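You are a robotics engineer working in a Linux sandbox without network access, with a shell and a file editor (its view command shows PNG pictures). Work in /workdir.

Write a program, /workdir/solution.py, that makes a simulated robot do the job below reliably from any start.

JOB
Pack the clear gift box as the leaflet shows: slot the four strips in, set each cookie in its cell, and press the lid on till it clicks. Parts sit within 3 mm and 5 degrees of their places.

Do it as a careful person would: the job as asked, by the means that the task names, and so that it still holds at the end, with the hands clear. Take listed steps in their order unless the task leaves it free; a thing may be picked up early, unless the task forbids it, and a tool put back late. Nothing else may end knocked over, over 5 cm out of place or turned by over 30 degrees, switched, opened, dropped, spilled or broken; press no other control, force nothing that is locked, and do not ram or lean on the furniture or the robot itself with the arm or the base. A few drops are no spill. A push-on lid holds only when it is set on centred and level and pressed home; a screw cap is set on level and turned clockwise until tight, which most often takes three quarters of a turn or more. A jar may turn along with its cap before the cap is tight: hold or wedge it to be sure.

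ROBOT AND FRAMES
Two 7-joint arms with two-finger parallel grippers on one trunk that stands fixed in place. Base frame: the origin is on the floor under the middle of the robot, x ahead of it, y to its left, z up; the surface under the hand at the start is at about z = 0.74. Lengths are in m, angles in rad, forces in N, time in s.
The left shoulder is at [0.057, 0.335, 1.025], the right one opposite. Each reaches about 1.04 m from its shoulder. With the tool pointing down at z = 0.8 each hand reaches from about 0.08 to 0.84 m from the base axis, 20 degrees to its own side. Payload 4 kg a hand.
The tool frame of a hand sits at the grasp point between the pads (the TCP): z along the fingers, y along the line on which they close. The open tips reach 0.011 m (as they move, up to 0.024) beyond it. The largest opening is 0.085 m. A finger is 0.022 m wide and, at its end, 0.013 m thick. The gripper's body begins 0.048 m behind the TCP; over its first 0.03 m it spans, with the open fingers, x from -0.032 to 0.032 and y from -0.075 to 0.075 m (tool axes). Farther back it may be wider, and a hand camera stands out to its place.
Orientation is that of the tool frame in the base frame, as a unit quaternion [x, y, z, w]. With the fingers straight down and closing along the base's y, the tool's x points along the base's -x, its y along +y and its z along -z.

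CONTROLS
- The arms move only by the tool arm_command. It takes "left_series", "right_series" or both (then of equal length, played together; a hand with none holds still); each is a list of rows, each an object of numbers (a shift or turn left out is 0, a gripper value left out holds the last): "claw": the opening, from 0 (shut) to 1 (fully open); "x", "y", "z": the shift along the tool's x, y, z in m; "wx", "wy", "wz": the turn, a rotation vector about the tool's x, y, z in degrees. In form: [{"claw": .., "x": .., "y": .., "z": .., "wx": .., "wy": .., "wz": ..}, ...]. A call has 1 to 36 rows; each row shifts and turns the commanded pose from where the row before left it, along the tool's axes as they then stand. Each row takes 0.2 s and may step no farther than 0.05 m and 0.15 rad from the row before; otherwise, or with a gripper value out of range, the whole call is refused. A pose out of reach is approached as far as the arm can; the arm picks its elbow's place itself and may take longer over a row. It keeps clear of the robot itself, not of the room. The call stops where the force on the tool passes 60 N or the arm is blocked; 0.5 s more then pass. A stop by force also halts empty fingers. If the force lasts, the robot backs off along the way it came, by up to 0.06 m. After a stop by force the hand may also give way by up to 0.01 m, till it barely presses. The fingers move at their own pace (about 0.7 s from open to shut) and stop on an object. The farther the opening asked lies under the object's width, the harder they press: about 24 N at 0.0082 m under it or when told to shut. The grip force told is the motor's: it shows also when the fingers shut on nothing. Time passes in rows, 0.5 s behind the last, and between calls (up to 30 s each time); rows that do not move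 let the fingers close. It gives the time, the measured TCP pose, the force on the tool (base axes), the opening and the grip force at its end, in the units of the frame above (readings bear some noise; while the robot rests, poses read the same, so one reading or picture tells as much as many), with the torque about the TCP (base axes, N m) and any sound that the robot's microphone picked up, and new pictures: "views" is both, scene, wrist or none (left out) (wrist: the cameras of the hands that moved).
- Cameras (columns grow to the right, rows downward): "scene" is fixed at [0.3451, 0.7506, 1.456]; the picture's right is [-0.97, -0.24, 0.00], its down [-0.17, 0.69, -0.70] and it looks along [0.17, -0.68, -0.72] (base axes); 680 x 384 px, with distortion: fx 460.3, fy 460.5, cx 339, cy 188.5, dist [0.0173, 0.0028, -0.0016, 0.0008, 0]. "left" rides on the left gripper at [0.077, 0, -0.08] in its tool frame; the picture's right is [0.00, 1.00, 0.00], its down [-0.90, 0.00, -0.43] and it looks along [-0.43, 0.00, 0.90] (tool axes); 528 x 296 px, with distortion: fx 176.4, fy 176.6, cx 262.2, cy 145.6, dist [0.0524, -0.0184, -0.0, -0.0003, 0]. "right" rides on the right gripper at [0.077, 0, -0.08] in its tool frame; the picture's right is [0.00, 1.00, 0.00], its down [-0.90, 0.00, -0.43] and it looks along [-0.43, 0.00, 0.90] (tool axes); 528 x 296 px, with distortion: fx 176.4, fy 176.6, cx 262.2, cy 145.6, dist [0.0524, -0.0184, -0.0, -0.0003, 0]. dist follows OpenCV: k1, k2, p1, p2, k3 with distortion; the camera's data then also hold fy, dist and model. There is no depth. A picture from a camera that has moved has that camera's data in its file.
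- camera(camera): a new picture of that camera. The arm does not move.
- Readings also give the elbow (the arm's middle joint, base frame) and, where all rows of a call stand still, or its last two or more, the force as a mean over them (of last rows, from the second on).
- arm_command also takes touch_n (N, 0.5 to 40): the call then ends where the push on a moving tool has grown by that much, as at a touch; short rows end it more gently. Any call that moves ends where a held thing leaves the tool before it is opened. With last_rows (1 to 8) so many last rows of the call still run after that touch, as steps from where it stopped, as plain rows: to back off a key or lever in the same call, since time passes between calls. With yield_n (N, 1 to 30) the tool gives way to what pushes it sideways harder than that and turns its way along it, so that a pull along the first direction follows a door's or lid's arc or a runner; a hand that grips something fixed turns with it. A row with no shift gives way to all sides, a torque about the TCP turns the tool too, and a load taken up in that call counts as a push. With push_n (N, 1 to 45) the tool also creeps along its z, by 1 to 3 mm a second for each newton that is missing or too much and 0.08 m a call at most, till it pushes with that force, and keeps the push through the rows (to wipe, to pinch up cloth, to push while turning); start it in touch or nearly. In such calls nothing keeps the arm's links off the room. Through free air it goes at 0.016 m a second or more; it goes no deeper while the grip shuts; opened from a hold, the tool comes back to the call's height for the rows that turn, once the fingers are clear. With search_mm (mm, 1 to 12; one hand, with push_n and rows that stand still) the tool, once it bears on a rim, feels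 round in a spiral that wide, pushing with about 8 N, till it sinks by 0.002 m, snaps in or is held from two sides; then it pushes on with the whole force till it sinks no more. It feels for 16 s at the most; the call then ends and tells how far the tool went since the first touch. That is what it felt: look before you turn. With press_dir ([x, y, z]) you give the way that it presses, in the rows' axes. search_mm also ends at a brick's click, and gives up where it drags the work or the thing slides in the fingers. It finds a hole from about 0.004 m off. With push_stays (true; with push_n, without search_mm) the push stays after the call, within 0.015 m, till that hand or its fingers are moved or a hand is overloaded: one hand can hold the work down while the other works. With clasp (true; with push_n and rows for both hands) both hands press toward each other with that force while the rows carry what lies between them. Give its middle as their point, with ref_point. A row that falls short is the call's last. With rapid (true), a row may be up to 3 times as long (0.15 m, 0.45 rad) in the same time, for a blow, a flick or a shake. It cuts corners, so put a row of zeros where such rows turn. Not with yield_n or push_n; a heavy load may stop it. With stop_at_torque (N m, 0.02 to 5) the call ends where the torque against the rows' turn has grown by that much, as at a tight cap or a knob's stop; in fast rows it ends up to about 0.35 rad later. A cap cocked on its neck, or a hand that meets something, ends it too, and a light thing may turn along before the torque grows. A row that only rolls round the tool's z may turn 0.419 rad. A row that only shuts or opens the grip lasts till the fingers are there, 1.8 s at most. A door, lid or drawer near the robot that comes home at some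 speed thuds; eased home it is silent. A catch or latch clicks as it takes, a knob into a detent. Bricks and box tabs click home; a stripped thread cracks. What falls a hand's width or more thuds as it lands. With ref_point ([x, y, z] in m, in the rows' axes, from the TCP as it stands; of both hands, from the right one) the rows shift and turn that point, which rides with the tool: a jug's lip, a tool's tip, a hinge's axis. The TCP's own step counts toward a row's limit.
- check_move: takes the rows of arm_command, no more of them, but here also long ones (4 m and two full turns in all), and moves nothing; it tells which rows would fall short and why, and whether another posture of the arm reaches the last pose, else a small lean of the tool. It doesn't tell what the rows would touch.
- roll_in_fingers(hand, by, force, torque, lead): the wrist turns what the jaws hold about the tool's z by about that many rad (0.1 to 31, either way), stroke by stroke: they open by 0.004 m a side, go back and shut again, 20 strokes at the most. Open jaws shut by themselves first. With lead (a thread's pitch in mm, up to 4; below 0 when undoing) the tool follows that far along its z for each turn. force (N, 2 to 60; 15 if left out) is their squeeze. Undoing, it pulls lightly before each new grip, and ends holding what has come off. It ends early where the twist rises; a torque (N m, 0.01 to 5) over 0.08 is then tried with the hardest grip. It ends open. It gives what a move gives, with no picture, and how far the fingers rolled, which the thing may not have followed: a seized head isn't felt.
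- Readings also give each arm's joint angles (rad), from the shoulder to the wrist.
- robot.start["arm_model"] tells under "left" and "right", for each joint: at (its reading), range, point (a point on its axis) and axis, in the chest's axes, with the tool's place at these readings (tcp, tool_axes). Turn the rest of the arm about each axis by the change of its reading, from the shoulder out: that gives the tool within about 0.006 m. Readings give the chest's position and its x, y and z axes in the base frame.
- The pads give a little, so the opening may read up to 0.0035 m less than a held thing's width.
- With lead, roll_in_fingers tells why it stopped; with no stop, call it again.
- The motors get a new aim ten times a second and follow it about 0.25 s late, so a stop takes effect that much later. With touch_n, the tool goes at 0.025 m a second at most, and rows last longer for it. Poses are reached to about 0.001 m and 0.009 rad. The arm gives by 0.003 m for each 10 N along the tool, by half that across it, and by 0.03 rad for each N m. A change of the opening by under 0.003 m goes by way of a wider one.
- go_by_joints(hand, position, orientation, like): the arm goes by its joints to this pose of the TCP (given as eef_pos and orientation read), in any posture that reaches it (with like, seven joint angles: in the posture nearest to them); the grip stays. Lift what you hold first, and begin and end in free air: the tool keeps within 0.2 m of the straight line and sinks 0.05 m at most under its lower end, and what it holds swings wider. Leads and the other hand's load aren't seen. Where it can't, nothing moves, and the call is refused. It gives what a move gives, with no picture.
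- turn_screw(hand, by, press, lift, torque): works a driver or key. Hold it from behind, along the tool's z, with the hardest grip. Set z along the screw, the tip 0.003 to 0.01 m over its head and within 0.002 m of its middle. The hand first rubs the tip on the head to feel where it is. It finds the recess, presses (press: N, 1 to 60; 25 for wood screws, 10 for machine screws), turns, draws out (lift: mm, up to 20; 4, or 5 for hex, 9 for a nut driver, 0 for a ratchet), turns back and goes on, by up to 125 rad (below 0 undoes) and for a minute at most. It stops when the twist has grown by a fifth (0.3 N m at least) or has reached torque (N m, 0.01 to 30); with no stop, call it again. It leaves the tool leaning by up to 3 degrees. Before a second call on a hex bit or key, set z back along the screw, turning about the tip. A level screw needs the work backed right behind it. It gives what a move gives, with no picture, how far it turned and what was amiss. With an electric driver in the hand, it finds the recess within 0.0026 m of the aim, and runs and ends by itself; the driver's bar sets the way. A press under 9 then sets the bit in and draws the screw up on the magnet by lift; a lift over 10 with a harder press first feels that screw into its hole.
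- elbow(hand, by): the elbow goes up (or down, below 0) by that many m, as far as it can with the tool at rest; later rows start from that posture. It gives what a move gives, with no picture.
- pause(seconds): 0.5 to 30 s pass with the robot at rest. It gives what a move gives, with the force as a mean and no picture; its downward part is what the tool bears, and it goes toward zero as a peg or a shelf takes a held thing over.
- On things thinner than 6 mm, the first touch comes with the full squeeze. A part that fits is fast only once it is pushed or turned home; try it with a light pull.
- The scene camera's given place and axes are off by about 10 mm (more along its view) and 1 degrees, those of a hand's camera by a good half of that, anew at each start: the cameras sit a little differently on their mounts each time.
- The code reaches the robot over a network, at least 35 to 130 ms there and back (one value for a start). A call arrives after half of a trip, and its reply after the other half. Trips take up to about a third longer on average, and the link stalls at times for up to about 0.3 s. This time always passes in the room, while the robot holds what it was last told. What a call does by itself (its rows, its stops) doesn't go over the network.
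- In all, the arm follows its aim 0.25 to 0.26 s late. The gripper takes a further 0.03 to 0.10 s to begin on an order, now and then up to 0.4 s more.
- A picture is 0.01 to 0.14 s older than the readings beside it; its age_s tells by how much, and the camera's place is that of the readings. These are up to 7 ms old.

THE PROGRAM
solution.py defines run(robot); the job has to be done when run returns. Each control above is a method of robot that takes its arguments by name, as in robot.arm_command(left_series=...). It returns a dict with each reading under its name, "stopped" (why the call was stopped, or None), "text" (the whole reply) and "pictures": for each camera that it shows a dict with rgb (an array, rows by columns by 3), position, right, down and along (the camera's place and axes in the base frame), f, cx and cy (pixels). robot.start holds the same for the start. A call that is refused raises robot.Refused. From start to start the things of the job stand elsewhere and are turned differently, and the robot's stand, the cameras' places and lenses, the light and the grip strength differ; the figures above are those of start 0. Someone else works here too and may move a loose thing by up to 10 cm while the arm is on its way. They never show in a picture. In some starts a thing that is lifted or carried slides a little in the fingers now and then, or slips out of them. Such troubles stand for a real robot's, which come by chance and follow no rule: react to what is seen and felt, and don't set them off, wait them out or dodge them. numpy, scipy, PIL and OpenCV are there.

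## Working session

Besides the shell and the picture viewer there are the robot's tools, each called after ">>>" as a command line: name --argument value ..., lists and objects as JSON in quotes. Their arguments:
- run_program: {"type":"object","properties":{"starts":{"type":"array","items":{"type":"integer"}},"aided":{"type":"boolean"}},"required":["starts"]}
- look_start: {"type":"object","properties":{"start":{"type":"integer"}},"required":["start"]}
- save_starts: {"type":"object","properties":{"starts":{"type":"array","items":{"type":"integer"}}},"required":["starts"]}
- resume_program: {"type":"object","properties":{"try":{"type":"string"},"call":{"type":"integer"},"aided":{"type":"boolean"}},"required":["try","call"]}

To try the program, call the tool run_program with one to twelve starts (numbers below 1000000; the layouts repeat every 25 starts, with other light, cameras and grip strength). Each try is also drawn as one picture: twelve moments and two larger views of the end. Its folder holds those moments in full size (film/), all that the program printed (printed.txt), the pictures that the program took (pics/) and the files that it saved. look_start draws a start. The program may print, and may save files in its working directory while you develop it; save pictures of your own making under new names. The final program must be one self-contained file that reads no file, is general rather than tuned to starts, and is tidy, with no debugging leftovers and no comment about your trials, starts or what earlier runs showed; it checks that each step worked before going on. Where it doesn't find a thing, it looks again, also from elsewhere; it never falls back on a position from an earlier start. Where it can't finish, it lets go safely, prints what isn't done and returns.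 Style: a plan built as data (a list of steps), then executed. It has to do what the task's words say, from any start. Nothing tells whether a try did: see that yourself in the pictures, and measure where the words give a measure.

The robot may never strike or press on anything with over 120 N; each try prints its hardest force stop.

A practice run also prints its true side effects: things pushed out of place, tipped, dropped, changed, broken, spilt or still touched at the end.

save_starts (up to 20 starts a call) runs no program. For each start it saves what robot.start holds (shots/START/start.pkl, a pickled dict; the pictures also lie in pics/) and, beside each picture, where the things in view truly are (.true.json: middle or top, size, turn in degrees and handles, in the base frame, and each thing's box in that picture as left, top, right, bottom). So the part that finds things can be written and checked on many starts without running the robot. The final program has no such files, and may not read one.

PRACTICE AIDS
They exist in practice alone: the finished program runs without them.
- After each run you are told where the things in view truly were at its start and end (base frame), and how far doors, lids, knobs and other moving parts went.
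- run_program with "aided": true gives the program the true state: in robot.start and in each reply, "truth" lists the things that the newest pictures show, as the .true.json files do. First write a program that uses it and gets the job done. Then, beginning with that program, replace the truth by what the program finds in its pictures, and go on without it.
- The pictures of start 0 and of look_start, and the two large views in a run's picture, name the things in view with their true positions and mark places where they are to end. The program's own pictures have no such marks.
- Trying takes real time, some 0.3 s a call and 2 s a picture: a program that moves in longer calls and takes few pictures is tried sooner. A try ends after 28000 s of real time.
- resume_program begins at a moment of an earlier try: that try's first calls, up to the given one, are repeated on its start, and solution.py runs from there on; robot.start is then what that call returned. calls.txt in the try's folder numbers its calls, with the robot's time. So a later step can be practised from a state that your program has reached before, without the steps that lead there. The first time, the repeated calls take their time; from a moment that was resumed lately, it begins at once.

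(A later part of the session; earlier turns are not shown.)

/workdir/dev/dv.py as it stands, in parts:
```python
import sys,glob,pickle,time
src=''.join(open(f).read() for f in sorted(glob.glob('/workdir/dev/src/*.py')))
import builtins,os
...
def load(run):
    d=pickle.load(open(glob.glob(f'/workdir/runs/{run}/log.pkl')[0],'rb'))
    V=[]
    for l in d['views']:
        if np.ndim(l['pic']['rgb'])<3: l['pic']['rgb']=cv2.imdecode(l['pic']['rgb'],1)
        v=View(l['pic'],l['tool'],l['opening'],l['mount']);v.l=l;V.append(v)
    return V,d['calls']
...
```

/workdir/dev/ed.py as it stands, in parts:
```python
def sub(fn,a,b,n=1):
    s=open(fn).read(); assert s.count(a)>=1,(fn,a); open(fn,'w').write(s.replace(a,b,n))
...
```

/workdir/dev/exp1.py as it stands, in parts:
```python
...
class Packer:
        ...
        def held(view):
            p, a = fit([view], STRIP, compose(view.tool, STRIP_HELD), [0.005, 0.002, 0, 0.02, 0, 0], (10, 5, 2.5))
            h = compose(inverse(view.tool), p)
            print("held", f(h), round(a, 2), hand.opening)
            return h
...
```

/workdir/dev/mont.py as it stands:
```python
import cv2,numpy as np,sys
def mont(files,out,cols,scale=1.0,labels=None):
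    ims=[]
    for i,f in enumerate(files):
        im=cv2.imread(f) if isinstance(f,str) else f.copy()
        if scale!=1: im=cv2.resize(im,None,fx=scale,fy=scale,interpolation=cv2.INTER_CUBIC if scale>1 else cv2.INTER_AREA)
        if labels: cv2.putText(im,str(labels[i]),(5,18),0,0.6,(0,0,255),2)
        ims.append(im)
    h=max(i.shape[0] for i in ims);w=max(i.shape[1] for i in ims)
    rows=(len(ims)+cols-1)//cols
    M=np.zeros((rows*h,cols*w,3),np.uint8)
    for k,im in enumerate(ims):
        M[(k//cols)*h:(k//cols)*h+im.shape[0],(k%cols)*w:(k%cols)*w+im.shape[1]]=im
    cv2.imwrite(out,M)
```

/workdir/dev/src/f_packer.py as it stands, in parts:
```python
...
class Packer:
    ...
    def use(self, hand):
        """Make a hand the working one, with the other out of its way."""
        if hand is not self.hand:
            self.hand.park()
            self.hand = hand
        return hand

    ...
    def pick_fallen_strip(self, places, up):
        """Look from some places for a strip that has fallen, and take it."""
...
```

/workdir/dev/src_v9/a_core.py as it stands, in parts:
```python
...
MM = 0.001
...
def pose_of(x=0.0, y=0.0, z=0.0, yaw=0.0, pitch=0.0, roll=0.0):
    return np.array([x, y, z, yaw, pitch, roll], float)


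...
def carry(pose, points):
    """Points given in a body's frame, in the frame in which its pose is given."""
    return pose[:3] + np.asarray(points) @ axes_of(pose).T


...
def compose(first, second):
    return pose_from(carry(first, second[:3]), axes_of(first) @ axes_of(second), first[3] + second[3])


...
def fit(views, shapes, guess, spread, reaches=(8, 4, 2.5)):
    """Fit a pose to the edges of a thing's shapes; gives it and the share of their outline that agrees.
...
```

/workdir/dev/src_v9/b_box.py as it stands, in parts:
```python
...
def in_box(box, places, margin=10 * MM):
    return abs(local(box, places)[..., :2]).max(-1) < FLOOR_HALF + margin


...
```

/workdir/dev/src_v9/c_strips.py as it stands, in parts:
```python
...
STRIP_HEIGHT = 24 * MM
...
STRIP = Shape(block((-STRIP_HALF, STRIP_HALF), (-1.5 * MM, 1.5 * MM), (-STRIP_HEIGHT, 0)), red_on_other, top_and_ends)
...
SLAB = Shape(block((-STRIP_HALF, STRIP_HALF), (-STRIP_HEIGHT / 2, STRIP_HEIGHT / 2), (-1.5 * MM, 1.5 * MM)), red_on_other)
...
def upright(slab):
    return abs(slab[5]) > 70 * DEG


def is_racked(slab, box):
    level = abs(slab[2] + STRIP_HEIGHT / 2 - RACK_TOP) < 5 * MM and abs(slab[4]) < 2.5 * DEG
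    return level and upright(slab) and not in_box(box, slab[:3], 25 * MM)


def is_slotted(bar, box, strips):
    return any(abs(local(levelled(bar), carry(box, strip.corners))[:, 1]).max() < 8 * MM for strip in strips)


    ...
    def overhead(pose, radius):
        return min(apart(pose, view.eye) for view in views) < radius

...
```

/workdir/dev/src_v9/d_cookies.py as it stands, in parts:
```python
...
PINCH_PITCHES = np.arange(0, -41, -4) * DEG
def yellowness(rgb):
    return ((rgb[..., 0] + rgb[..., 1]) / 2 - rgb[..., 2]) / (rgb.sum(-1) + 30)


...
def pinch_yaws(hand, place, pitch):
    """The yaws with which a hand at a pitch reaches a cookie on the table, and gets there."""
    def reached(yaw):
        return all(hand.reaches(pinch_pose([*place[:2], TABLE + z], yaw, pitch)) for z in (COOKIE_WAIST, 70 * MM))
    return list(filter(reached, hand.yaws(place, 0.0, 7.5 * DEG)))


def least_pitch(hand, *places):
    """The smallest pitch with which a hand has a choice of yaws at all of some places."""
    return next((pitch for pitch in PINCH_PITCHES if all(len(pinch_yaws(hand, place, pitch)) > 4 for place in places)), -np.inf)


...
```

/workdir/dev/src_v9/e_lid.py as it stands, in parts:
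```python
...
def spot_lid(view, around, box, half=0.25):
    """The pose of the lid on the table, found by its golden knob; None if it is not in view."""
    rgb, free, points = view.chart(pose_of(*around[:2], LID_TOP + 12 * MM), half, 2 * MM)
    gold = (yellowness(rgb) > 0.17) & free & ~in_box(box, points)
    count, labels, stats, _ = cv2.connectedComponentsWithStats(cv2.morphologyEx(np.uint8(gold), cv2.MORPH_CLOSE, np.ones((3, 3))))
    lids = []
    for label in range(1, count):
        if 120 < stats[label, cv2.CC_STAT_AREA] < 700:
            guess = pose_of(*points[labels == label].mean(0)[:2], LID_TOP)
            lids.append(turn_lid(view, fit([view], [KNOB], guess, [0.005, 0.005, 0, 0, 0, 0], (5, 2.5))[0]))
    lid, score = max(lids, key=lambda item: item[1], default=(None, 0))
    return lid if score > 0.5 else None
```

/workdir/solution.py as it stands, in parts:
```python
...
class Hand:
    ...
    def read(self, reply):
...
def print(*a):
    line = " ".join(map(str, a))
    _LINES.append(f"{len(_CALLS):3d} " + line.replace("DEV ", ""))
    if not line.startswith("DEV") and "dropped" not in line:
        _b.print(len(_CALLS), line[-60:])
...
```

```bash
cd /workdir/dev; cat src/f_packer.py
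```

```text
# ---------------------------------------------------------------- the work

LOOKOUTS = [np.array(spot) for spot in product((0.38, 0.64), (-0.22, -0.02, 0.18, 0.38))]
SURVEY = [(np.array(spot), height) for height, spots in (
    (0.3, [(0.38, -0.02), (0.38, -0.22), (0.64, -0.22), (0.64, -0.02), (0.68, 0.14), (0.38, 0.18)]),
    (0.24, [(x, y) for y in (0.06, -0.12, -0.3) for x in (0.3, 0.51, 0.72)])) for spot in spots]
ENTRY_SHIFTS = np.array([0, 0, 0.7, -0.7, 0, 1.4, -1.4, 0.7, -0.7, 2, -2]) * MM


def f(p): return np.r_[(p[:3]*1000).round(1),(p[3:]/DEG).round(1)]  # DEV


class Packer:
    """The steps of the job, and what has been seen of the table so far."""

    def __init__(self, robot):
        self.left, self.right = Hand(robot, "left"), Hand(robot, "right")
        self.hand = self.left
        self.box = pose_of(*np.mean(LOOKOUTS, axis=0), FLOOR)
        self.strips = []
        self.rack = None
        self.astray = False
        self.leeway = 45 * MM
        self.survey = cycle(SURVEY)
        self.sightings = {kind: [] for kind in COOKIES}

    def use(self, hand):
        """Make a hand the working one, with the other out of its way."""
        if hand is not self.hand:
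            self.hand.park()
            self.hand = hand
        return hand

    def search(self, name, first, spot):
        """Look from a place, then from the lookouts round about, until a thing is spotted."""
        for place in [first] + sorted(LOOKOUTS, key=lambda lookout: apart(lookout, first)):
            found = spot(self.hand.look_down(place, 0.3), place)
            if found is not None:
                return found
        raise Setback(f"no {name} was found")

    def take_postures(self):
        for hand in (self.right, self.left):
            hand.take_posture()
            hand.grip(WIDEST)
            hand.park()

    def withdraw(self):
        """Put back whatever is still held, and take the hands away."""
        for hand in (self.left, self.right):
            if hand.load:
                self.use(hand).put_back()
        self.hand.park()

    # ------------------------------------------------------------ the box

    def find_box(self):
        self.box = self.search("box", self.box, lambda view, around: spot_box(view, around, self.box[3], self.strips))

    def calibrate(self, name):
        self.use(getattr(self, name))
        self.find_box()
        self.box = calibrate(self.hand, self.box)

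    def see_box(self, yaw=None):
        """Measure the box's pose afresh; gives the view."""
        hand = self.hand
        for _ in range(3):
            if yaw is None:
                view = hand.look_down(self.box, 0.235)
            else:
                hand.travel(hand.viewpoint(carry(pose_of(*self.box[:3], yaw), [-0.045, 0, 0]), 0.21, yaw))
                view = hand.look()
            box = fit_box(view, self.box, self.strips)
            if box is not None:
                self.box = box
                return view
            self.find_box()
        raise Setback("the box could not be measured")

    def box_stands(self, view):
        """Whether a close view shows the box where it was measured."""
        shapes = self.strips if len(self.strips) > 2 else [BOX]
        box, agreement = fit([view], shapes, self.box, [0.005, 0.005, 0, 0.05, 0, 0], (4, 2.5))
        print("DEV stands", f(box - self.box)[[0, 1, 3]], round(agreement, 2))
        return agreement > 0.68 and apart(box, self.box) < 3.5 * MM

    # ------------------------------------------------------------ strips

    def sight_strip(self, strip):
        """Hover over an upright strip and measure it closely."""
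        hand = self.hand
        hand.travel(hand.leaning(compose(strip, pose_of(z=32 * MM))), opening=STRIP_OPENING)
        strip, agreement = fit([hand.look()], [STRIP], strip, [0.005, 0.005, 0, 0.05, 0, 0], (10, 5, 2.5))
        print("DEV strip", f(strip), round(agreement, 2))
        if agreement < 0.5:
            raise Setback("the strip is no longer where it was seen")
        return strip

    def take_upright_strip(self, strip):
        hand = self.hand
        self.rack = self.sight_strip(hand.facing(pose_of(*strip[:5])))
        self.astray = True
        hand.take("strip", self.rack, STRIP_WIDTH, hand.leaning(compose(self.rack, inverse(STRIP_HELD))))

    def take_flat_strip(self, slab, side, along):
        """Take a flat strip across its width, some way from its middle; its edge on one side is to become its top."""
        hand = self.hand
        low_edge = max(slab[2] - abs(np.sin(slab[5])) * STRIP_HEIGHT / 2, TABLE + 2 * MM)
        grasp = hand.facing(compose(pose_of(*slab[:2], low_edge, *slab[3:5]), pose_of(along, 0, SLAB_DEPTH)))
        hand.travel(hand.leaning(at_height(grasp, max(grasp[2] + 15 * MM, HOVER))), opening=SLAB_OPENING)
        hand.take("strip", on_edge(pose_of(*slab[:5]), side), STRIP_HEIGHT, hand.leaning(grasp))

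    def rest_strip(self):
        """Lay a flat strip across a corner of the box's rim, where its middle is free; gives its pose."""
        hand = self.hand
        yaw = hand.yaws(self.box, self.box[3] + QUARTER / 2, QUARTER)[0]
        slab = compose(pose_of(*self.box[:2], RIM + STRIP_WIDTH / 2, yaw), pose_of(y=56 * MM))
        hand.load.source = compose(slab, pose_of(-hand.load.held[0], 0, SLAB_DEPTH))
        hand.put_back()
        return slab

    def pick_racked_strip(self, near, up):
        """Look across the strips that stand near a pose, and take one with its notches the right way."""
        hand = self.hand
        bearing = hand.bearing(near)
        yaw = max(nearest_angle(near[3] + QUARTER, bearing, np.pi), bearing + 10 * DEG)
        for back in (0.07, 0.13, 0.19, 0.02):
            spot = carry(pose_of(*near[:3], yaw), [-back, 0, 0])
            hand.travel(hand.viewpoint(spot, 0.2, yaw, 12 * DEG), opening=WIDEST)
            view = hand.look()
            for strip in sorted(standing_strips(view, near), key=lambda pose: apart(pose, view.eye)):
                if not in_box(self.box, strip[:3], 25 * MM) and notches_up(view, strip) == up:
                    self.take_upright_strip(strip)
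                    return hand.load
        return None

    def get_at_strip(self, slab, views, up):
        """Take a fallen strip by its middle, or else move it to where that is easier; gives its pose."""
        side = np.copysign(1, slab[5])
        verdicts = [notches_up(view, on_edge(slab, side)) for view in (views[:2] if upright(slab) else views[2:])]
        notched = next((verdict for verdict in verdicts if verdict is not None), None)
        taken = crowding(views[2], slab, self.box, self.strips)
        grasp = (taken.max(1) + 1.5 * abs(SLAB_GRASPS)).argmin()
        print("DEV room", *verdicts, SLAB_GRASPS[grasp], taken[grasp].round(2), taken.mean(0).round(2))
        try:
            if upright(slab) and notched == up:
                self.take_upright_strip(on_edge(slab, side))
                return slab
            if abs(slab[5]) < 35 * DEG and taken[grasp].max() < 0.2:
                self.take_flat_strip(slab, side if notched == up else -side, SLAB_GRASPS[grasp])
                well_held = notched is not None and abs(SLAB_GRASPS[grasp]) < 15 * MM and abs(slab[5]) < 17 * DEG
                return slab if well_held else self.rest_strip()
        except Setback:
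            self.hand.back_off()
        return self.slide_strip(slab, *taken[:3].mean(0))

    def slide_strip(self, slab, right, left):
        """Topple a fallen strip, or slide it toward the side that is less taken; gives its rough pose."""
        flat = abs(slab[5]) < 17 * DEG
        way = np.copysign(1, right - left - np.sin(2 * slab[5]) * (not flat)) * axes_of(levelled(slab))[:, 1]
        length = (7 + 15 * abs(right - left) if flat else 22) * MM
        top = slab + pose_of(*(8 if upright(slab) else 4) * MM * way[:2], carry(pose_of(roll=slab[5]), SLAB.corners)[:, 2].max())
        self.hand.drag(top, length * way, 0, 0, push_n=4)
        return slab + pose_of(*0.7 * length * way[:2])

    def slide_box_from(self, slab):
        """Slide the box a little away from a strip that has fallen so close to it that the fingers have no room."""
        place = local(self.box, slab[:3])[:2]
        length = min(FLOOR_HALF + 62 * MM - abs(place).max(), self.leeway)
        if length > 8 * MM and slab[2] < STRIP_TOP and not in_box(self.box, slab[:3], 3 * MM):
            start = self.box
            self.box = compose(start, pose_of(*-length * np.trunc(place / abs(place).max())))
            self.leeway -= length
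            self.hand.drag(start, self.box - start, 0, 0, push_n=4)
            self.see_box()

    def pick_fallen_strip(self, places, up):
        """Look from some places for a strip that has fallen, and take it."""
        hand = self.hand
        slab = fallen_strip([hand.look_down(place, 0.24) for place in places], self.box, self.strips)
        for _ in range(5):
            if slab is None:
                return None
            self.slide_box_from(slab)
            views = [hand.look_down(compose(levelled(slab), pose_of(y=y)), 0.24) for y in (-0.07, 0.07, 0)]
            slab = fallen_strip(views, self.box, self.strips)
            if slab is not None and apart(slab, views[-1].eye) < 0.04:
                slab = self.get_at_strip(slab, views, up)
            if hand.load:
                return hand.load
        raise Setback("the fallen strip cannot be got at")

    def pick_strip(self, up):
        """Take the strip that was dropped on the way from the rack to the box, or else one from the rack."""
        def pick_seen(view, around):
            bars = [bar for bar in red_bars(view, around, 0.3) if not is_slotted(bar, self.box, self.strips)]
            for bar in bars:
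                if self.rack is not None and self.pick_fallen_strip([compose(bar, pose_of(y=y)) for y in (-0.04, 0.04)], up):
                    return self.hand.load
            return self.pick_racked_strip(bars[0], up) if bars else None

        if self.astray and self.pick_fallen_strip(np.linspace(self.rack, self.box, 4), up):
            return
        if self.rack is None or not self.pick_racked_strip(self.rack, up):
            self.search("strip", self.box + pose_of(0.1, 0.05), pick_seen)

    def turn_strip(self):
        """Pass a flat strip to the right hand, which turns it on edge by one end, and take it back."""
        left, right = self.left, self.right
        flat = left.load.held
        middle = compose(EXCHANGE, pose_of(*carry(flat, [0, 0, -STRIP_HEIGHT / 2]) * [1, 0, 1]))
        vice = compose(middle, pose_of(STRIP_HALF + 4 * MM, pitch=-QUARTER)) - pose_of(yaw=4 * QUARTER)
        rolls = [compose(vice, pose_of(yaw=turn)) for turn in np.linspace(-np.sign(flat[1]) * QUARTER, 0, 14)]
        left.travel(EXCHANGE)
        try:
            right.travel(compose(rolls[0], pose_of(z=0.05)), opening=STRIP_OPENING)
            right.go(rolls[0], step=0.01)
            right.close_on("strip", middle, STRIP_WIDTH)
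            left.release(SLAB_OPENING)
            left.go(compose(middle, pose_of(z=0.06)), step=0.02)
            right.go(*rolls[1:])
            strip = self.sight_strip(compose(middle, pose_of(z=STRIP_HEIGHT / 2)))
            left.go(compose(strip, inverse(STRIP_HELD)), step=0.01)
            left.close_on("strip", strip, STRIP_WIDTH)
            left.load.source = compose(self.rack, inverse(STRIP_HELD))
        finally:
            right.release(STRIP_OPENING)
            right.go(compose(right.aim, pose_of(z=0.06)), step=0.02)
            right.park()

    def strip_in_hand(self, view):
        self.hand.check_load()
        strip, agreement = fit([view], [STRIP], compose(view.tool, pose_of(z=self.hand.load.held[2])), [0.005, 0.001, 0, 0, 0, 0], (10, 5, 2.5))
        print("DEV held", f(compose(inverse(view.tool), strip)), round(agreement, 2))
        return compose(inverse(view.tool), strip)

    def feel_home(self, home):
        """Lower the strip, shifting along it while it catches on the rim or a notch; False if it never goes in."""
        hand, entry = self.hand, home[2] + RIM - FLOOR
        for shift in ENTRY_SHIFTS:
            pose = compose(home, pose_of(shift))
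            hand.go(at_height(pose, max(hand.aim[2], entry) + 3 * MM), step=4 * MM)
            hand.lower(pose, entry - 5 * MM, touch=2, step=MM)
            print("DEV entry", f(hand.pose - home), hand.stopped is not None)
            if not hand.stopped:
                gap = hand.lower(pose, home[2] - 4 * MM, touch=4) - 4 * MM
                print("DEV home", f(hand.pose - home), hand.force)
                if gap < 7 * MM:
                    return True
        return False

    def slot_strip(self, up, turn, side):
        """Slot a strip with its notches up or down into the grooves on one side of the box's middle."""
        hand = self.use(self.left)
        if not hand.load:
            self.pick_strip(up)
        if hand.load.width > STRIP_WIDTH:
            self.turn_strip()
        yaw = hand.yaws(self.box, self.box[3] + turn, np.pi)[0]
        held = self.strip_in_hand(self.see_box(yaw))
        seat = compose(self.box, groove(turn, side))
        seat[3] = nearest_angle(seat[3], yaw, np.pi)
        hand.go(at_height(compose(seat, inverse(held)), RIM + STRIP_HEIGHT + 18 * MM), step=0.02)
        view = hand.look()
        held = self.strip_in_hand(view)
        if not self.box_stands(view):
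            raise Setback("the box has shifted")
        if not self.feel_home(compose(seat, inverse(held))):
            hand.put_back()
            self.find_box()
            raise Setback("the strip does not go into its grooves")
        self.strips.append(slotted(turn, side))
        self.astray = False
        hand.release(14 * MM)

    def press_strip(self, turn, side):
        """Press on a slotted strip with a fingertip, and feel that it is down."""
        hand = self.hand
        top = compose(self.box, groove(turn, side))
        top[3] = nearest_angle(top[3], hand.pose[3], np.pi)
        top = compose(top, pose_of(0, 6 * MM, fingertip(0)))
        hand.travel(at_height(top, top[2] + 14 * MM), opening=0)
        gap = hand.lower(top, top[2] - 4 * MM, touch=5) - 4 * MM
        print("DEV pressed", round(gap * 1000, 1), hand.force)
        if abs(gap) > 2.5 * MM:
            hand.rise()
            self.see_box()
            raise Setback("the strip's top is not at its height")

    # ------------------------------------------------------------ cookies

    def sight(self, kind, cookie, agreement):
        """Note where a cookie was seen; the surest sighting comes last."""
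        known = [item for item in self.sightings[kind] if apart(item[0], cookie) > 0.025]
        self.sightings[kind] = sorted(known + [(cookie, agreement)], key=lambda item: item[1])

    def survey_cookies(self):
        """Look for cookies from the next lookout."""
        spot, height = next(self.survey)
        view = self.use(self.right if spot[1] < 0.1 else self.left).look_down(spot, height)
        for kind in COOKIES:
            for cookie, agreement in spot_cookies(view, kind, self.box, 0.27):
                self.sight(kind, cookie, agreement)
        print("DEV sightings", spot, {k[0]: [f(c)[:2].round().astype(int).tolist() for c, a in v] for k, v in self.sightings.items()})

    def find_cookie(self, kind, seat):
        """Bring the better hand over a cookie of a kind; gives the cookie's pose and the view of it."""
        for _ in range(len(SURVEY) + 1):
            while self.sightings[kind]:
                cookie, _ = self.sightings[kind].pop()
                hand = self.use(max((self.left, self.right), key=lambda h: (least_pitch(h, cookie, seat), h is self.hand)))
                for _ in range(3):
                    view = hand.look_down(cookie, 0.2, COOKIE_OPENING)
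                    near = spot_cookies(view, kind, self.box, 0.15)
                    if not near:
                        break
                    cookie, agreement = min(near, key=lambda item: apart(item[0], view.eye))
                    print("DEV cookie", kind, hand.name, f(cookie)[:2], round(agreement, 2))
                    if apart(cookie, view.eye) < 0.015 and agreement > 0.7:
                        self.sight(kind, cookie, 2.0)
                        return cookie, view
            self.survey_cookies()
        raise Setback(f"no {kind} cookie was found")

    def pick_cookie(self, kind, seat):
        cookie, view = self.find_cookie(kind, seat)
        hand = self.hand
        least = least_pitch(hand, cookie, seat)
        choices = [(clutter(view, cookie, yaw) - 0.02 * pitch + 0.001 * abs(yaw - hand.pose[3]), yaw, pitch)
                   for pitch in PINCH_PITCHES[PINCH_PITCHES <= least][:3] if np.isfinite(least)
                   for yaw in pinch_yaws(hand, cookie, pitch)]
        if not choices:
            raise Setback(f"the {kind} cookie is out of reach")
        _, yaw, pitch = min(choices)
        waist = at_height(cookie, TABLE + COOKIE_WAIST)
        grasp = pinch_pose(waist, yaw, pitch)
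        hand.travel(at_height(grasp, grasp[2] + 35 * MM))
        again, agreement = fit_cookie(hand.look(), kind, cookie)
        print("DEV hover", round(pitch / DEG), round(min(choices)[0], 3), f(again - cookie)[:2], round(agreement, 2))
        if agreement < 0.4 or apart(again, cookie) > 5 * MM:
            raise Setback(f"the {kind} cookie is no longer where it was seen")
        self.astray = True
        hand.take(f"{kind} cookie", waist, COOKIE_WIDTH, grasp)

    def seat(self, cell):
        return compose(self.box, pose_of(*np.array(cell) * CELL))

    def set_cookie(self, kind, cell):
        """Set a cookie of a kind into a cell of the box, unless one has slipped into it already."""
        if not self.hand.load:
            if self.astray and fit_cookie(self.see_box(), kind, self.seat(cell))[1] > 0.5:
                return
            self.pick_cookie(kind, self.seat(cell))
        hand, seat = self.hand, self.seat(cell)
        pitch, waist = hand.load.source[4], hand.load.held[:3] * [1, 0, 1]
        poses = [release_pose(self.box, seat, yaw, pitch, waist) for yaw in pinch_yaws(hand, seat, pitch)]
        if not poses:
            hand.put_back()
            raise Setback("the cell is out of reach")
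        pose = min(poses, key=lambda pose: pose[2] + 0.001 * abs(pose[3] - hand.pose[3]))
        hand.travel(at_height(pose, pose[2] + 22 * MM), step=0.025)
        view = hand.look()
        hand.check_load()
        if not self.box_stands(view):
            measured = self.box
            self.see_box()
            if apart(self.box, measured) > MM:
                raise Setback("the box has shifted")
            hand.travel(at_height(pose, pose[2] + 22 * MM), step=0.025)
        gap = hand.lower(pose, pose[2], touch=3, step=4 * MM)
        print("DEV drop", cell, round((pose[2] - FLOOR) * 1000), f(hand.pose - pose), hand.stopped is not None)
        if gap > 4 * MM:
            raise Setback("the cookie met something over its cell")
        self.sightings[kind].pop()
        self.astray = False
        hand.release(42 * MM)

    def measure_cookie(self, view, kind, cell):
        """The pose of the cookie in a cell, from a view of the box or else from right over the cell."""
        for height in (0.2, 0.17, 0.23, None):
            cookie, agreement = fit_cookie(view, kind, self.seat(cell))
            print("DEV landed", cell, f(cookie - self.seat(cell))[:2], round(agreement, 2))
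            if agreement > 0.5:
                return fit([view], [BOXED_COOKIES[kind]], cookie, [0.002, 0.002, 0, 0, 0, 0], (3, 2.5))[0]
            if height:
                view = self.hand.look_down(self.seat(cell), height)
        raise Setback(f"no upright {kind} cookie shows in its cell")

    def slide_cookie(self, cookie, seat):
        """Lay the fingertips on a cookie's dome and slide it to the middle of its cell."""
        top = compose(seat, pose_of(*np.clip(local(seat, cookie[:3])[:2], -2.5 * MM, 2.5 * MM), COOKIE_HEIGHT))
        hand = self.use(min((self.hand, self.left, self.right), key=lambda h: abs(h.overreach(at_height(top, TRAVEL)))))
        hand.drag(top, seat - cookie, SLIDE_OPENING, QUARTER)

    def centre_cookies(self, slack, *cells):
        """See that the cookies in some cells sit in the middle of them, and slide those that do not."""
        for _ in range(3):
            view = self.see_box()
            cookies = [(self.measure_cookie(view, kind, cell), self.seat(cell)) for kind, cell in cells]
            astray = [pair for pair in cookies if apart(*pair) > slack]
            if not astray:
                return
            for cookie, seat in astray:
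                self.slide_cookie(cookie, seat)
        raise Setback("a cookie does not stay in the middle of its cell")

    # ------------------------------------------------------------ the lid

    def pick_lid(self):
        hand = self.hand
        lid = self.search("lid", self.box + pose_of(0, 0.2), lambda view, around: spot_lid(view, around, self.box))
        lid[3] = hand.yaws(lid, lid[3], QUARTER)[0]
        hand.travel(hand.viewpoint(carry(lid, [-0.04, 0, 0]), 0.2, lid[3]), opening=45 * MM)
        lid = fit([hand.look()], [LID], lid, [0.005, 0.005, 0, 0.05, 0, 0])[0]
        hand.travel(compose(lid, pose_of(z=0.06)))
        lid, agreement = fit([hand.look()], [LID], lid, [0.005, 0.005, 0, 0.05, 0, 0])
        print("DEV lid", f(lid), round(agreement, 2))
        if agreement < 0.5:
            raise Setback("the lid is no longer where it was seen")
        hand.take("lid", lid, KNOB_WIDTH, compose(lid, inverse(LID_HELD)))

    def lid_in_hand(self, view):
        self.hand.check_load()
        lid, agreement = fit([view], [LID], compose(view.tool, LID_HELD), [0.005, 0.002, 0.003, 0.03, 0.03, 0])
        print("DEV held", f(compose(inverse(view.tool), lid)), round(agreement, 2))
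        return compose(inverse(view.tool), lid)

    def press_lid(self):
        """Set the lid on the box and press until it clicks."""
        self.use(self.right if self.left.load else self.left)
        self.see_box()
        hand = self.use(self.left)
        if not hand.load:
            self.pick_lid()
        seat = pose_of(*self.box[:2], LID_HOME, hand.yaws(self.box, self.box[3], QUARTER)[0])
        hand.travel(at_height(seat, TRAVEL), step=0.025)
        view = hand.look()
        home = compose(seat, inverse(self.lid_in_hand(view)))
        if not self.box_stands(view):
            raise Setback("the box has shifted")
        hand.go(at_height(home, home[2] + 13 * MM), step=0.01)
        gap = hand.lower(home, home[2] - 3 * MM, touch=3, step=MM) - 3 * MM
        print("DEV lid touch", f(hand.pose - home), hand.heard)
        if gap > 4.5 * MM:
            raise Setback("the lid rests on the rim")
        for force in (22, 30, 40):
            hand.lower(home, hand.aim[2] - 20 * MM, touch=force, step=MM)
            print("DEV lid press", force, f(hand.pose - home), hand.force, hand.heard)
            if "snap" in hand.heard:
                hand.release(45 * MM)
                hand.look()  # DEV
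                return
        raise Setback("the lid does not click")
```

```bash
cd /workdir/dev; cat src/g_plan.py wrap.py; cat ev.py; cat ed.py; cat sm.sh; ls ../runs | tail -15; ls ..
```

```text
# ---------------------------------------------------------------- the plan

@dataclass
class Step:
    title: str
    action: Callable
    arguments: tuple = ()


STRIPS = [("near strip, notches up", True, QUARTER, 1), ("far strip, notches up", True, QUARTER, -1),
          ("left strip, notches down", False, 0.0, 1), ("right strip, notches down", False, 0.0, -1)]
CELLS = [("white", (0, 0)),
         *(("yellow", cell) for cell in ((1, 0), (0, 1), (-1, 0), (0, -1))),
         *(("brown", cell) for cell in ((1, 1), (-1, 1), (1, -1), (-1, -1)))]
ATTEMPTS = 5

PLAN = [
    Step("bring the arms into posture", Packer.take_postures),
    *(Step(f"measure the {name} camera on the box", Packer.calibrate, (name,)) for name in ("right", "left")),
    *(step for name, up, turn, side in STRIPS for step in (
        Step(f"slot in the {name}", Packer.slot_strip, (up, turn, side)),
        Step(f"press down the {name}", Packer.press_strip, (turn, side)))),
    *(step for kind, cell in CELLS for step in (
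        Step(f"set a {kind} cookie in cell {cell}", Packer.set_cookie, (kind, cell)),
        Step(f"centre the cookie in cell {cell}", Packer.centre_cookies, (1.7 * MM, (kind, cell))))),
    Step("check all cookies", Packer.centre_cookies, (2 * MM, *CELLS)),
    Step("press the lid on", Packer.press_lid),
]


def carry_out(packer, step, failures):
    """Do one step, beginning it afresh after each setback; False if it cannot be done."""
    for attempt in range(ATTEMPTS):
        try:
            if attempt:
                packer.hand.back_off()
            step.action(packer, *step.arguments)
            return True
        except failures as failure:
            print(f"{step.title}: {failure}")
    return False


def run(robot):
    packer, failures, steps = Packer(robot), (Setback, robot.Refused), list(PLAN)
    while steps and carry_out(packer, steps[0], failures):
        print("DEV done", steps[0].title)
        steps.pop(0)
    carry_out(packer, Step("take the hands away", Packer.withdraw), failures)
    print("Not done: " + "; ".join(step.title for step in steps) if steps else "The box is packed and shut.")


# ---- development wrapper: logs every call and view
import pickle as _pickle, traceback as _traceback, builtins as _b
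np.set_printoptions(precision=4, suppress=True, linewidth=200)
_run = run
_VIEWS, _CALLS, _LINES = [], [], []
def print(*a):
    line = " ".join(map(str, a))
    _LINES.append(f"{len(_CALLS):3d} " + line.replace("DEV ", ""))
    if not line.startswith("DEV") and "dropped" not in line:
        _b.print(len(_CALLS), line[-60:])
_look = Hand.look
def _logged_look(self):
    view = _look(self)
    rep = _CALLS[-1][2]
    _VIEWS.append(dict(n=len(_CALLS), hand=self.name, tool=view.tool.copy(), opening=view.opening, mount=view.mount.copy(),
                       pic=rep["pictures"][self.name], truth=rep.get("truth"),
                       where=[f.name for f in _traceback.extract_stack()[-6:-1]]))
    return view
Hand.look = _logged_look
class _Robot:
    def __init__(self, robot):
        self._robot, self.start, self.Refused = robot, robot.start, robot.Refused
    def __getattr__(self, name):
        def call(**kw):
            rep = getattr(self._robot, name)(**kw)
            _CALLS.append((name, kw, rep))
            if rep.get("heard"): print("DEV HEARD", rep["heard"])
            return rep
        return call
def run(robot):
    try:
        _run(_Robot(robot))
    finally:
        open("dev.txt", "w").write("\n".join(_LINES) + "\n")
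        for v in _VIEWS: v["pic"] = dict(v["pic"], rgb=cv2.imencode(".png", np.uint8(v["pic"]["rgb"]))[1])
        _pickle.dump(dict(views=_VIEWS, calls=[(n, k, {a: b for a, b in r.items() if a != "pictures"}) for n, k, r in _CALLS]), open("log.pkl", "wb"))
from dv import *
def errors(T):
    B=[t for t in T if 'gift box' in t['name']]
    if not B: return None
    box=pose_of(*B[0]['centre'],B[0]['yaw']*DEG); out={}
    for t in T:
        p=local(box,np.array(t['centre']))
        if abs(p[:2]).max()>0.085: continue
        if 'cookie' in t['name'] and 'tray' not in t['name']:
            out.setdefault('c',[]).append(float(round(np.linalg.norm(p[:2]-np.round(p[:2]/CELL)*CELL)*1000,1))); out.setdefault('tilt',[]).append(t['tilt'])
        if 'strip' in t['name']: out.setdefault('s',[]).append(float(round((abs(p[:2]).max()-GROOVE)*1000,1)))
        if 'lid' in t['name']: out['lid']=(p*1000).round(1).tolist(),t['tilt']
    out['tilt']=max(out.get('tilt',[0]))
    return out
if __name__=='__main__':
  for run in sys.argv[1:]:
    V,C=load(run)
    T=[r['truth'] for n,k,r in C if r.get('truth')]
    print(run,errors(T[-1]) if T else None)
def sub(fn,a,b,n=1):
    s=open(fn).read(); assert s.count(a)>=1,(fn,a); open(fn,'w').write(s.replace(a,b,n))
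def between(fn,a,b,new):
    s=open(fn).read(); i=s.index(a); j=s.index(b,i) if b else len(s); open(fn,'w').write(s[:i]+new+s[j:])
A,B,C,D,L,P,G=('src/'+n+'.py' for n in 'a_core b_box c_strips d_cookies e_lid f_packer g_plan'.split())
#!/bin/bash
for d in "$@"; do echo "== $d"; grep -E "bar|room|slid|slot in.*:|pressed|grip" ../runs/$d/dev.txt | sed 's/  */ /g; s/slot in the.*, notches [a-z]*://; s/pressed \([-0-9.]*\).*/PRESSED \1/; s/grip strip.*\] \(0[.0-9]*\) .*/grip \1/' | awk '!/ bar / || ($0 !~ /(7(5[6-9]|6[0-3])[.0-9]*) [-0-9.]+ [-0-9.]+ -?8[0-9]/)' | cut -c1-60 | tr '\n' '|' | cut -c1-${N:-1500}; echo; done
038_start1098
038_start1099
038_start2002
039_start2003
039_start2005
039_start2006
039_start2010
039_start2011
039_start2012
039_start2013
039_start2014
039_start2016
039_start2017
039_start2023
039_start2024
dev
pics
runs
shots
solution.py
start0
```

```bash
cd /workdir/dev; cat > mkfinal.py <<'EOF'
import glob, re, ast, sys, builtins
text = "".join(open(n).read() for n in sorted(glob.glob("src/*.py")))
lines = [l for l in text.split("\n") if 'print("DEV' not in l and "# DEV" not in l]
text = re.sub(r"\n{4,}", "\n\n\n", "\n".join(lines)).rstrip() + "\n"
text = re.sub(r"(\w+), agreement = (fit\(.*\))  # ONLYPOSE", r"\1 = \2[0]", text)
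out = sys.argv[1] if len(sys.argv) > 1 else "../solution.py"
open(out, "w").write(text)
tree = ast.parse(text)
loads = {n.id for n in ast.walk(tree) if isinstance(n, ast.Name) and isinstance(n.ctx, ast.Load)} | {n.attr for n in ast.walk(tree) if isinstance(n, ast.Attribute) and isinstance(n.ctx, ast.Load)}
stores = {n.id for n in ast.walk(tree) if isinstance(n, ast.Name) and isinstance(n.ctx, ast.Store)} | {n.arg for n in ast.walk(tree) if isinstance(n, ast.arg)} | {n.name for n in ast.walk(tree) if isinstance(n, (ast.FunctionDef, ast.ClassDef, ast.ExceptHandler))} | {(a.asname or a.name) for n in ast.walk(tree) if isinstance(n, (ast.Import, ast.ImportFrom)) for a in n.names}
print("undefined", {n.id for n in ast.walk(tree) if isinstance(n, ast.Name) and isinstance(n.ctx, ast.Load)} - stores - set(dir(builtins)))
print("never read", (stores | {n.attr for n in ast.walk(tree) if isinstance(n, ast.Attribute) and isinstance(n.ctx, ast.Store)}) - loads)
for fn in ast.walk(tree):
    if isinstance(fn, ast.FunctionDef):
        st = {n.id for n in ast.walk(fn) if isinstance(n, ast.Name) and isinstance(n.ctx, ast.Store)} | {a.arg for a in fn.args.args}
        ld = {n.id for n in ast.walk(fn) if isinstance(n, ast.Name) and isinstance(n.ctx, ast.Load)}
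        if st - ld - {"_", "self"}: print("unused in", fn.name, st - ld - {"_", "self"})
print(len(text.split("\n")), "lines; over 120:", sum(len(l) > 120 for l in text.split("\n")), "max", max(map(len, text.split("\n"))))
EOF
python - <<'EOF'
from ed import *
sub(P,"[0.005, 0.001, 0, 0, 0, 0], (10, 5, 2.5))\n","[0.005, 0.001, 0, 0, 0, 0], (10, 5, 2.5))  # ONLYPOSE\n")
sub(P,"[0.005, 0.002, 0.003, 0.03, 0.03, 0])\n","[0.005, 0.002, 0.003, 0.03, 0.03, 0])  # ONLYPOSE\n")
EOF
python mkfinal.py; grep -n "DEV\|ONLYPOSE" ../solution.py; awk 'length>120 {print FILENAME": "FNR": "length}' ../solution.py | wc -l; grep -n "beside" -B6 -A8 ../runs/039_start2003/dev.txt | cut -c1-200
```

```text
undefined set()
never read {None, '__init__', '_'}
unused in top_edge {'eye'}
unused in top_and_ends {'eye'}
unused in lid_edge {'eye'}
1389 lines; over 120: 15 max 136
15
97-191 sightings [0.38 0.18] {'w': [], 'y': [], 'b': [[572, -230], [452, -219], [779, 37], [657, -72]]}
98-194 sightings [0.3  0.06] {'w': [], 'y': [], 'b': [[572, -230], [452, -219], [779, 37], [657, -72]]}
99-196 sightings [0.51 0.06] {'w': [], 'y': [], 'b': [[572, -230], [452, -219], [779, 37], [657, -72]]}
100-198 sightings [0.72 0.06] {'w': [], 'y': [[894, -93]], 'b': [[572, -230], [656, -72], [452, -219], [779, 38]]}
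101-200 cookie yellow right [896.  -95.7] 1.0
102-202 hover -32 0.014 [ 1.1 -0.2] 0.66
103:203 set a yellow cookie in cell (0, -1): the fingers met something beside the yellow cookie
104-207 box [-0.1  0.   0.   0.2] 0.98 0.97 0.98
105-209 cookie yellow right [896.2 -95.5] 1.0
106-211 hover -32 0.015 [ 0.1 -0.1] 0.79
107-213 grip yellow cookie [  4.7   0.2 -20.5 188.8 -31.7   4.6] 0.0346 [ 0.  -0.3  2.7]
108-216 stands [ 0.1 -0.1  0.1] 0.98
109-217 drop (0, -1) 51 [-0.2 -0.2 -0.  -0.1 -0.3 -0.2] False
110-219 done set a yellow cookie in cell (0, -1)
111-221 box [-0.2 -0.1  0.   0.2] 0.97 0.97 0.97
```

```bash
cd /workdir/dev; python - <<'EOF'
from dv import *
V,C=load("039_start2003")
for i in range(199,213):
    n,k,r=C[i]
    print(i+1,n,{a:(len(b) if isinstance(b,list) else b) for a,b in k.items()},np.round(r.get('right_eef_pos',[]),4),np.round(r.get('right_wrist_force',[]),1),r.get('stopped'), np.round(r.get('right_joint angles',[]),2))
EOF
cat ../runs/039_start2003/printed.txt | tail; awk 'length>120 {print FNR": "$0}' ../solution.py
```

```text
200 camera {'camera': 'right'} [] [] None []
201 arm_command {'right_series': 14} [ 0.8895 -0.0949  0.8062] [-0.2  0.3  0.3] None [ 0.38  1.31  0.06  0.46  0.26  0.89 -0.62]
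202 camera {'camera': 'right'} [] [] None []
203 arm_command {'right_series': 15, 'touch_n': 3} [ 0.889  -0.0941  0.7785] [-0.1 -0.2 -0.9] stopped in row 9 (right hand): the force on the tool changed by as much as was asked; the commanded pose now lies on the row's line, as far along as the tool got [ 0.38  1.34  0.07  0.48  0.26  0.84 -0.64]
204 arm_command {'right_series': 1} [ 0.8891 -0.095   0.7783] [0.1 0.5 0.7] None [ 0.38  1.34  0.07  0.48  0.26  0.84 -0.64]
205 arm_command {'right_series': 9} [ 0.8892 -0.095   0.8349] [0.  0.6 0.4] None [ 0.38  1.28  0.06  0.44  0.26  0.94 -0.61]
206 arm_command {'right_series': 18} [0.4674 0.0907 0.8824] [-0.6  0.5 -0.2] None [ 0.89  0.72  0.03  1.36  0.16  0.97 -1.09]
207 camera {'camera': 'right'} [] [] None []
208 arm_command {'right_series': 18} [ 0.8703 -0.092   0.8313] [-0.5 -0.4 -1.3] None [ 0.39  1.24  0.06  0.53  0.23  0.92 -0.61]
209 camera {'camera': 'right'} [] [] None []
210 arm_command {'right_series': 8} [ 0.8895 -0.0947  0.8064] [ 0.2  0.  -1.2] None [ 0.38  1.31  0.08  0.46  0.24  0.89 -0.62]
211 camera {'camera': 'right'} [] [] None []
212 arm_command {'right_series': 15, 'touch_n': 3} [ 0.889  -0.0941  0.7725] [-1.2  0.   0.9] None [ 0.38  1.35  0.09  0.49  0.24  0.82 -0.64]
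213 arm_command {'right_series': 1} [ 0.8891 -0.0943  0.7718] [ 0.  -0.3  2.7] None [ 0.39  1.35  0.09  0.49  0.24  0.82 -0.65]
203  (0, -1): the fingers met something beside the yellow cookie
302 The box is packed and shut.
490:     return (inside - outside)[..., 0] / 14 * (outside[..., 1] > 0.3 * inside[..., 1]) * (inside[..., 2] > 0.7 * inside[..., 0])
533:     fits = [fit([view], [BOX, *strips], guess, [0.01, 0.01, 0, 0.1, 0, 0], reaches) for reaches in ((8, 4, 2.5), (30, 15, 6, 2.5))]
615:         turned = cv2.warpAffine(red, cv2.getRotationMatrix2D((middle, middle), -yaw, 1), red.shape, flags=cv2.INTER_NEAREST)
658: SLAB = Shape(block((-STRIP_HALF, STRIP_HALF), (-STRIP_HEIGHT / 2, STRIP_HEIGHT / 2), (-1.5 * MM, 1.5 * MM)), red_on_other)
684:     """The pose of the face of a strip under the cameras that is neither slotted nor in the rack; None if there is none."""
697:         if agreement > best[1] and overhead(slab, 0.06) and not is_racked(slab, box) and not is_slotted(slab, box, strips):
712:         taken |= (abs(spots - strip.corners.mean(0) + [0, 0, 3 * MM]) < np.ptp(strip.corners, axis=0) / 2 + 2 * MM).all(-1)
788:         inner, edge, outer = (np.roll(shade, np.int32(np.round(-way * radius * MM / step)), (0, 1)) for radius in (11, 17, 23))
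806:     pose, agreement = fit([view], [shape], guess + pose_of(*shifts[scores.argmax()]), [0.004, 0.004, 0, 0, 0, 0], (3, 2.5))
836:     return next((pitch for pitch in PINCH_PITCHES if all(len(pinch_yaws(hand, place, pitch)) > 4 for place in places)), -np.inf)
894:     count, labels, stats, _ = cv2.connectedComponentsWithStats(cv2.morphologyEx(np.uint8(gold), cv2.MORPH_CLOSE, np.ones((3, 3))))
1060:         top = slab + pose_of(*(8 if upright(slab) else 4) * MM * way[:2], carry(pose_of(roll=slab[5]), SLAB.corners)[:, 2].max())
1096:                 if self.rack is not None and self.pick_fallen_strip([compose(bar, pose_of(y=y)) for y in (-0.04, 0.04)], up):
1131:         strip = fit([view], [STRIP], compose(view.tool, pose_of(z=self.hand.load.held[2])), [0.005, 0.001, 0, 0, 0, 0], (10, 5, 2.5))[0]
1204:                 hand = self.use(max((self.left, self.right), key=lambda h: (least_pitch(h, cookie, seat), h is self.hand)))
```

```bash
cd /workdir/dev; ls ../runs/039_start2003 ../runs/039_start2003/film | head -50; python - <<'EOF'
from ed import *
sub(B,"""    return (inside - outside)[..., 0] / 14 * (outside[..., 1] > 0.3 * inside[..., 1]) * (inside[..., 2] > 0.7 * inside[..., 0])
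""","""    plausible = (outside[..., 1] > 0.3 * inside[..., 1]) & (inside[..., 2] > 0.7 * inside[..., 0])
    return (inside - outside)[..., 0] / 14 * plausible
""")
sub(B,"""0, 0.1, 0, 0], reaches) for reaches in ((8, 4, 2.5), (30, 15, 6, 2.5))]""","""0, 0.1, 0, 0], reaches)
            for reaches in ((8, 4, 2.5), (30, 15, 6, 2.5))]""")
sub(C,"""        turned = cv2.warpAffine(red, cv2.getRotationMatrix2D((middle, middle), -yaw, 1), red.shape, flags=cv2.INTER_NEAREST)
""","""        turn = cv2.getRotationMatrix2D((middle, middle), -yaw, 1)
        turned = cv2.warpAffine(red, turn, red.shape, flags=cv2.INTER_NEAREST)
""")
sub(C,"""(-STRIP_HEIGHT / 2, STRIP_HEIGHT / 2), (-1.5 * MM, 1.5 * MM)), red_on_other)""","""(-STRIP_HEIGHT / 2, STRIP_HEIGHT / 2), (-1.5 * MM, 1.5 * MM)),
             red_on_other)""")
sub(C,"""The pose of the face of a strip under the cameras that is neither slotted nor in the rack; None if there is none.""","""The pose of the face of a strip under the cameras that is neither slotted nor racked, or None.""")
sub(C,"""        if agreement > best[1] and overhead(slab, 0.06) and not is_racked(slab, box) and not is_slotted(slab, box, strips):
""","""        stowed = is_racked(slab, box) or is_slotted(slab, box, strips)
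        if agreement > best[1] and overhead(slab, 0.06) and not stowed:
""")
sub(C,"""        taken |= (abs(spots - strip.corners.mean(0) + [0, 0, 3 * MM]) < np.ptp(strip.corners, axis=0) / 2 + 2 * MM).all(-1)
""","""        middle, half = strip.corners.mean(0) - [0, 0, 3 * MM], np.ptp(strip.corners, axis=0) / 2
        taken |= (abs(spots - middle) < half + 2 * MM).all(-1)
""")
sub(D,"""        inner, edge, outer = (np.roll(shade, np.int32(np.round(-way * radius * MM / step)), (0, 1)) for radius in (11, 17, 23))
""","""        inner, edge, outer = (np.roll(shade, np.int32(np.round(-way * radius * MM / step)), (0, 1))
                              for radius in (11, 17, 23))
""")
sub(D,"""    pose, agreement = fit([view], [shape], guess + pose_of(*shifts[scores.argmax()]), [0.004, 0.004, 0, 0, 0, 0], (3, 2.5))
""","""    guess = guess + pose_of(*shifts[scores.argmax()])
    pose, agreement = fit([view], [shape], guess, [0.004, 0.004, 0, 0, 0, 0], (3, 2.5))
""")
sub(D,"""    return next((pitch for pitch in PINCH_PITCHES if all(len(pinch_yaws(hand, place, pitch)) > 4 for place in places)), -np.inf)
""","""    fitting = (pitch for pitch in PINCH_PITCHES if all(len(pinch_yaws(hand, place, pitch)) > 4 for place in places))
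    return next(fitting, -np.inf)
""")
sub(L,"""    gold = (yellowness(rgb) > 0.17) & free & ~in_box(box, points)
    count, labels, stats, _ = cv2.connectedComponentsWithStats(cv2.morphologyEx(np.uint8(gold), cv2.MORPH_CLOSE, np.ones((3, 3))))
""","""    gold = np.uint8((yellowness(rgb) > 0.17) & free & ~in_box(box, points))
    count, labels, stats, _ = cv2.connectedComponentsWithStats(cv2.morphologyEx(gold, cv2.MORPH_CLOSE, np.ones((3, 3))))
""")
sub(P,"""        top = slab + pose_of(*(8 if upright(slab) else 4) * MM * way[:2], carry(pose_of(roll=slab[5]), SLAB.corners)[:, 2].max())
""","""        height = carry(pose_of(roll=slab[5]), SLAB.corners)[:, 2].max()
        top = slab + pose_of(*(8 if upright(slab) else 4) * MM * way[:2], height)
""")
sub(P,"""                if self.rack is not None and self.pick_fallen_strip([compose(bar, pose_of(y=y)) for y in (-0.04, 0.04)], up):
""","""                places = [compose(bar, pose_of(y=y)) for y in (-0.04, 0.04)]
                if self.rack is not None and self.pick_fallen_strip(places, up):
""")
sub(P,"""        strip, agreement = fit([view], [STRIP], compose(view.tool, pose_of(z=self.hand.load.held[2])), [0.005""","""        guess = compose(view.tool, pose_of(z=self.hand.load.held[2]))
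        strip, agreement = fit([view], [STRIP], guess, [0.005""")
sub(P,"""                hand = self.use(max((self.left, self.right), key=lambda h: (least_pitch(h, cookie, seat), h is self.hand)))
""","""                hand = self.use(max((self.hand, self.left, self.right), key=lambda h: least_pitch(h, cookie, seat)))
""")
EOF
python mkfinal.py; cp -r src src_v10; python -c "import sys; sys.path.insert(0,'/workdir'); import solution; print(len(solution.PLAN))"; rm -rf /workdir/__pycache__
```

```text
../runs/039_start2003:
calls.txt
dev.txt
film
film.png
log.pkl
pics
printed.txt
solution.py

../runs/039_start2003/film:
00_0s.png
01_32s.png
02_61s.png
03_100s.png
04_135s.png
05_173s.png
06_217s.png
07_272s.png
08_342s.png
09_449s.png
10_560s.png
11_683s.png
undefined set()
never read {None, '__init__', '_'}
unused in top_edge {'eye'}
unused in top_and_ends {'eye'}
unused in lid_edge {'eye'}
1401 lines; over 120: 0 max 120
31
```

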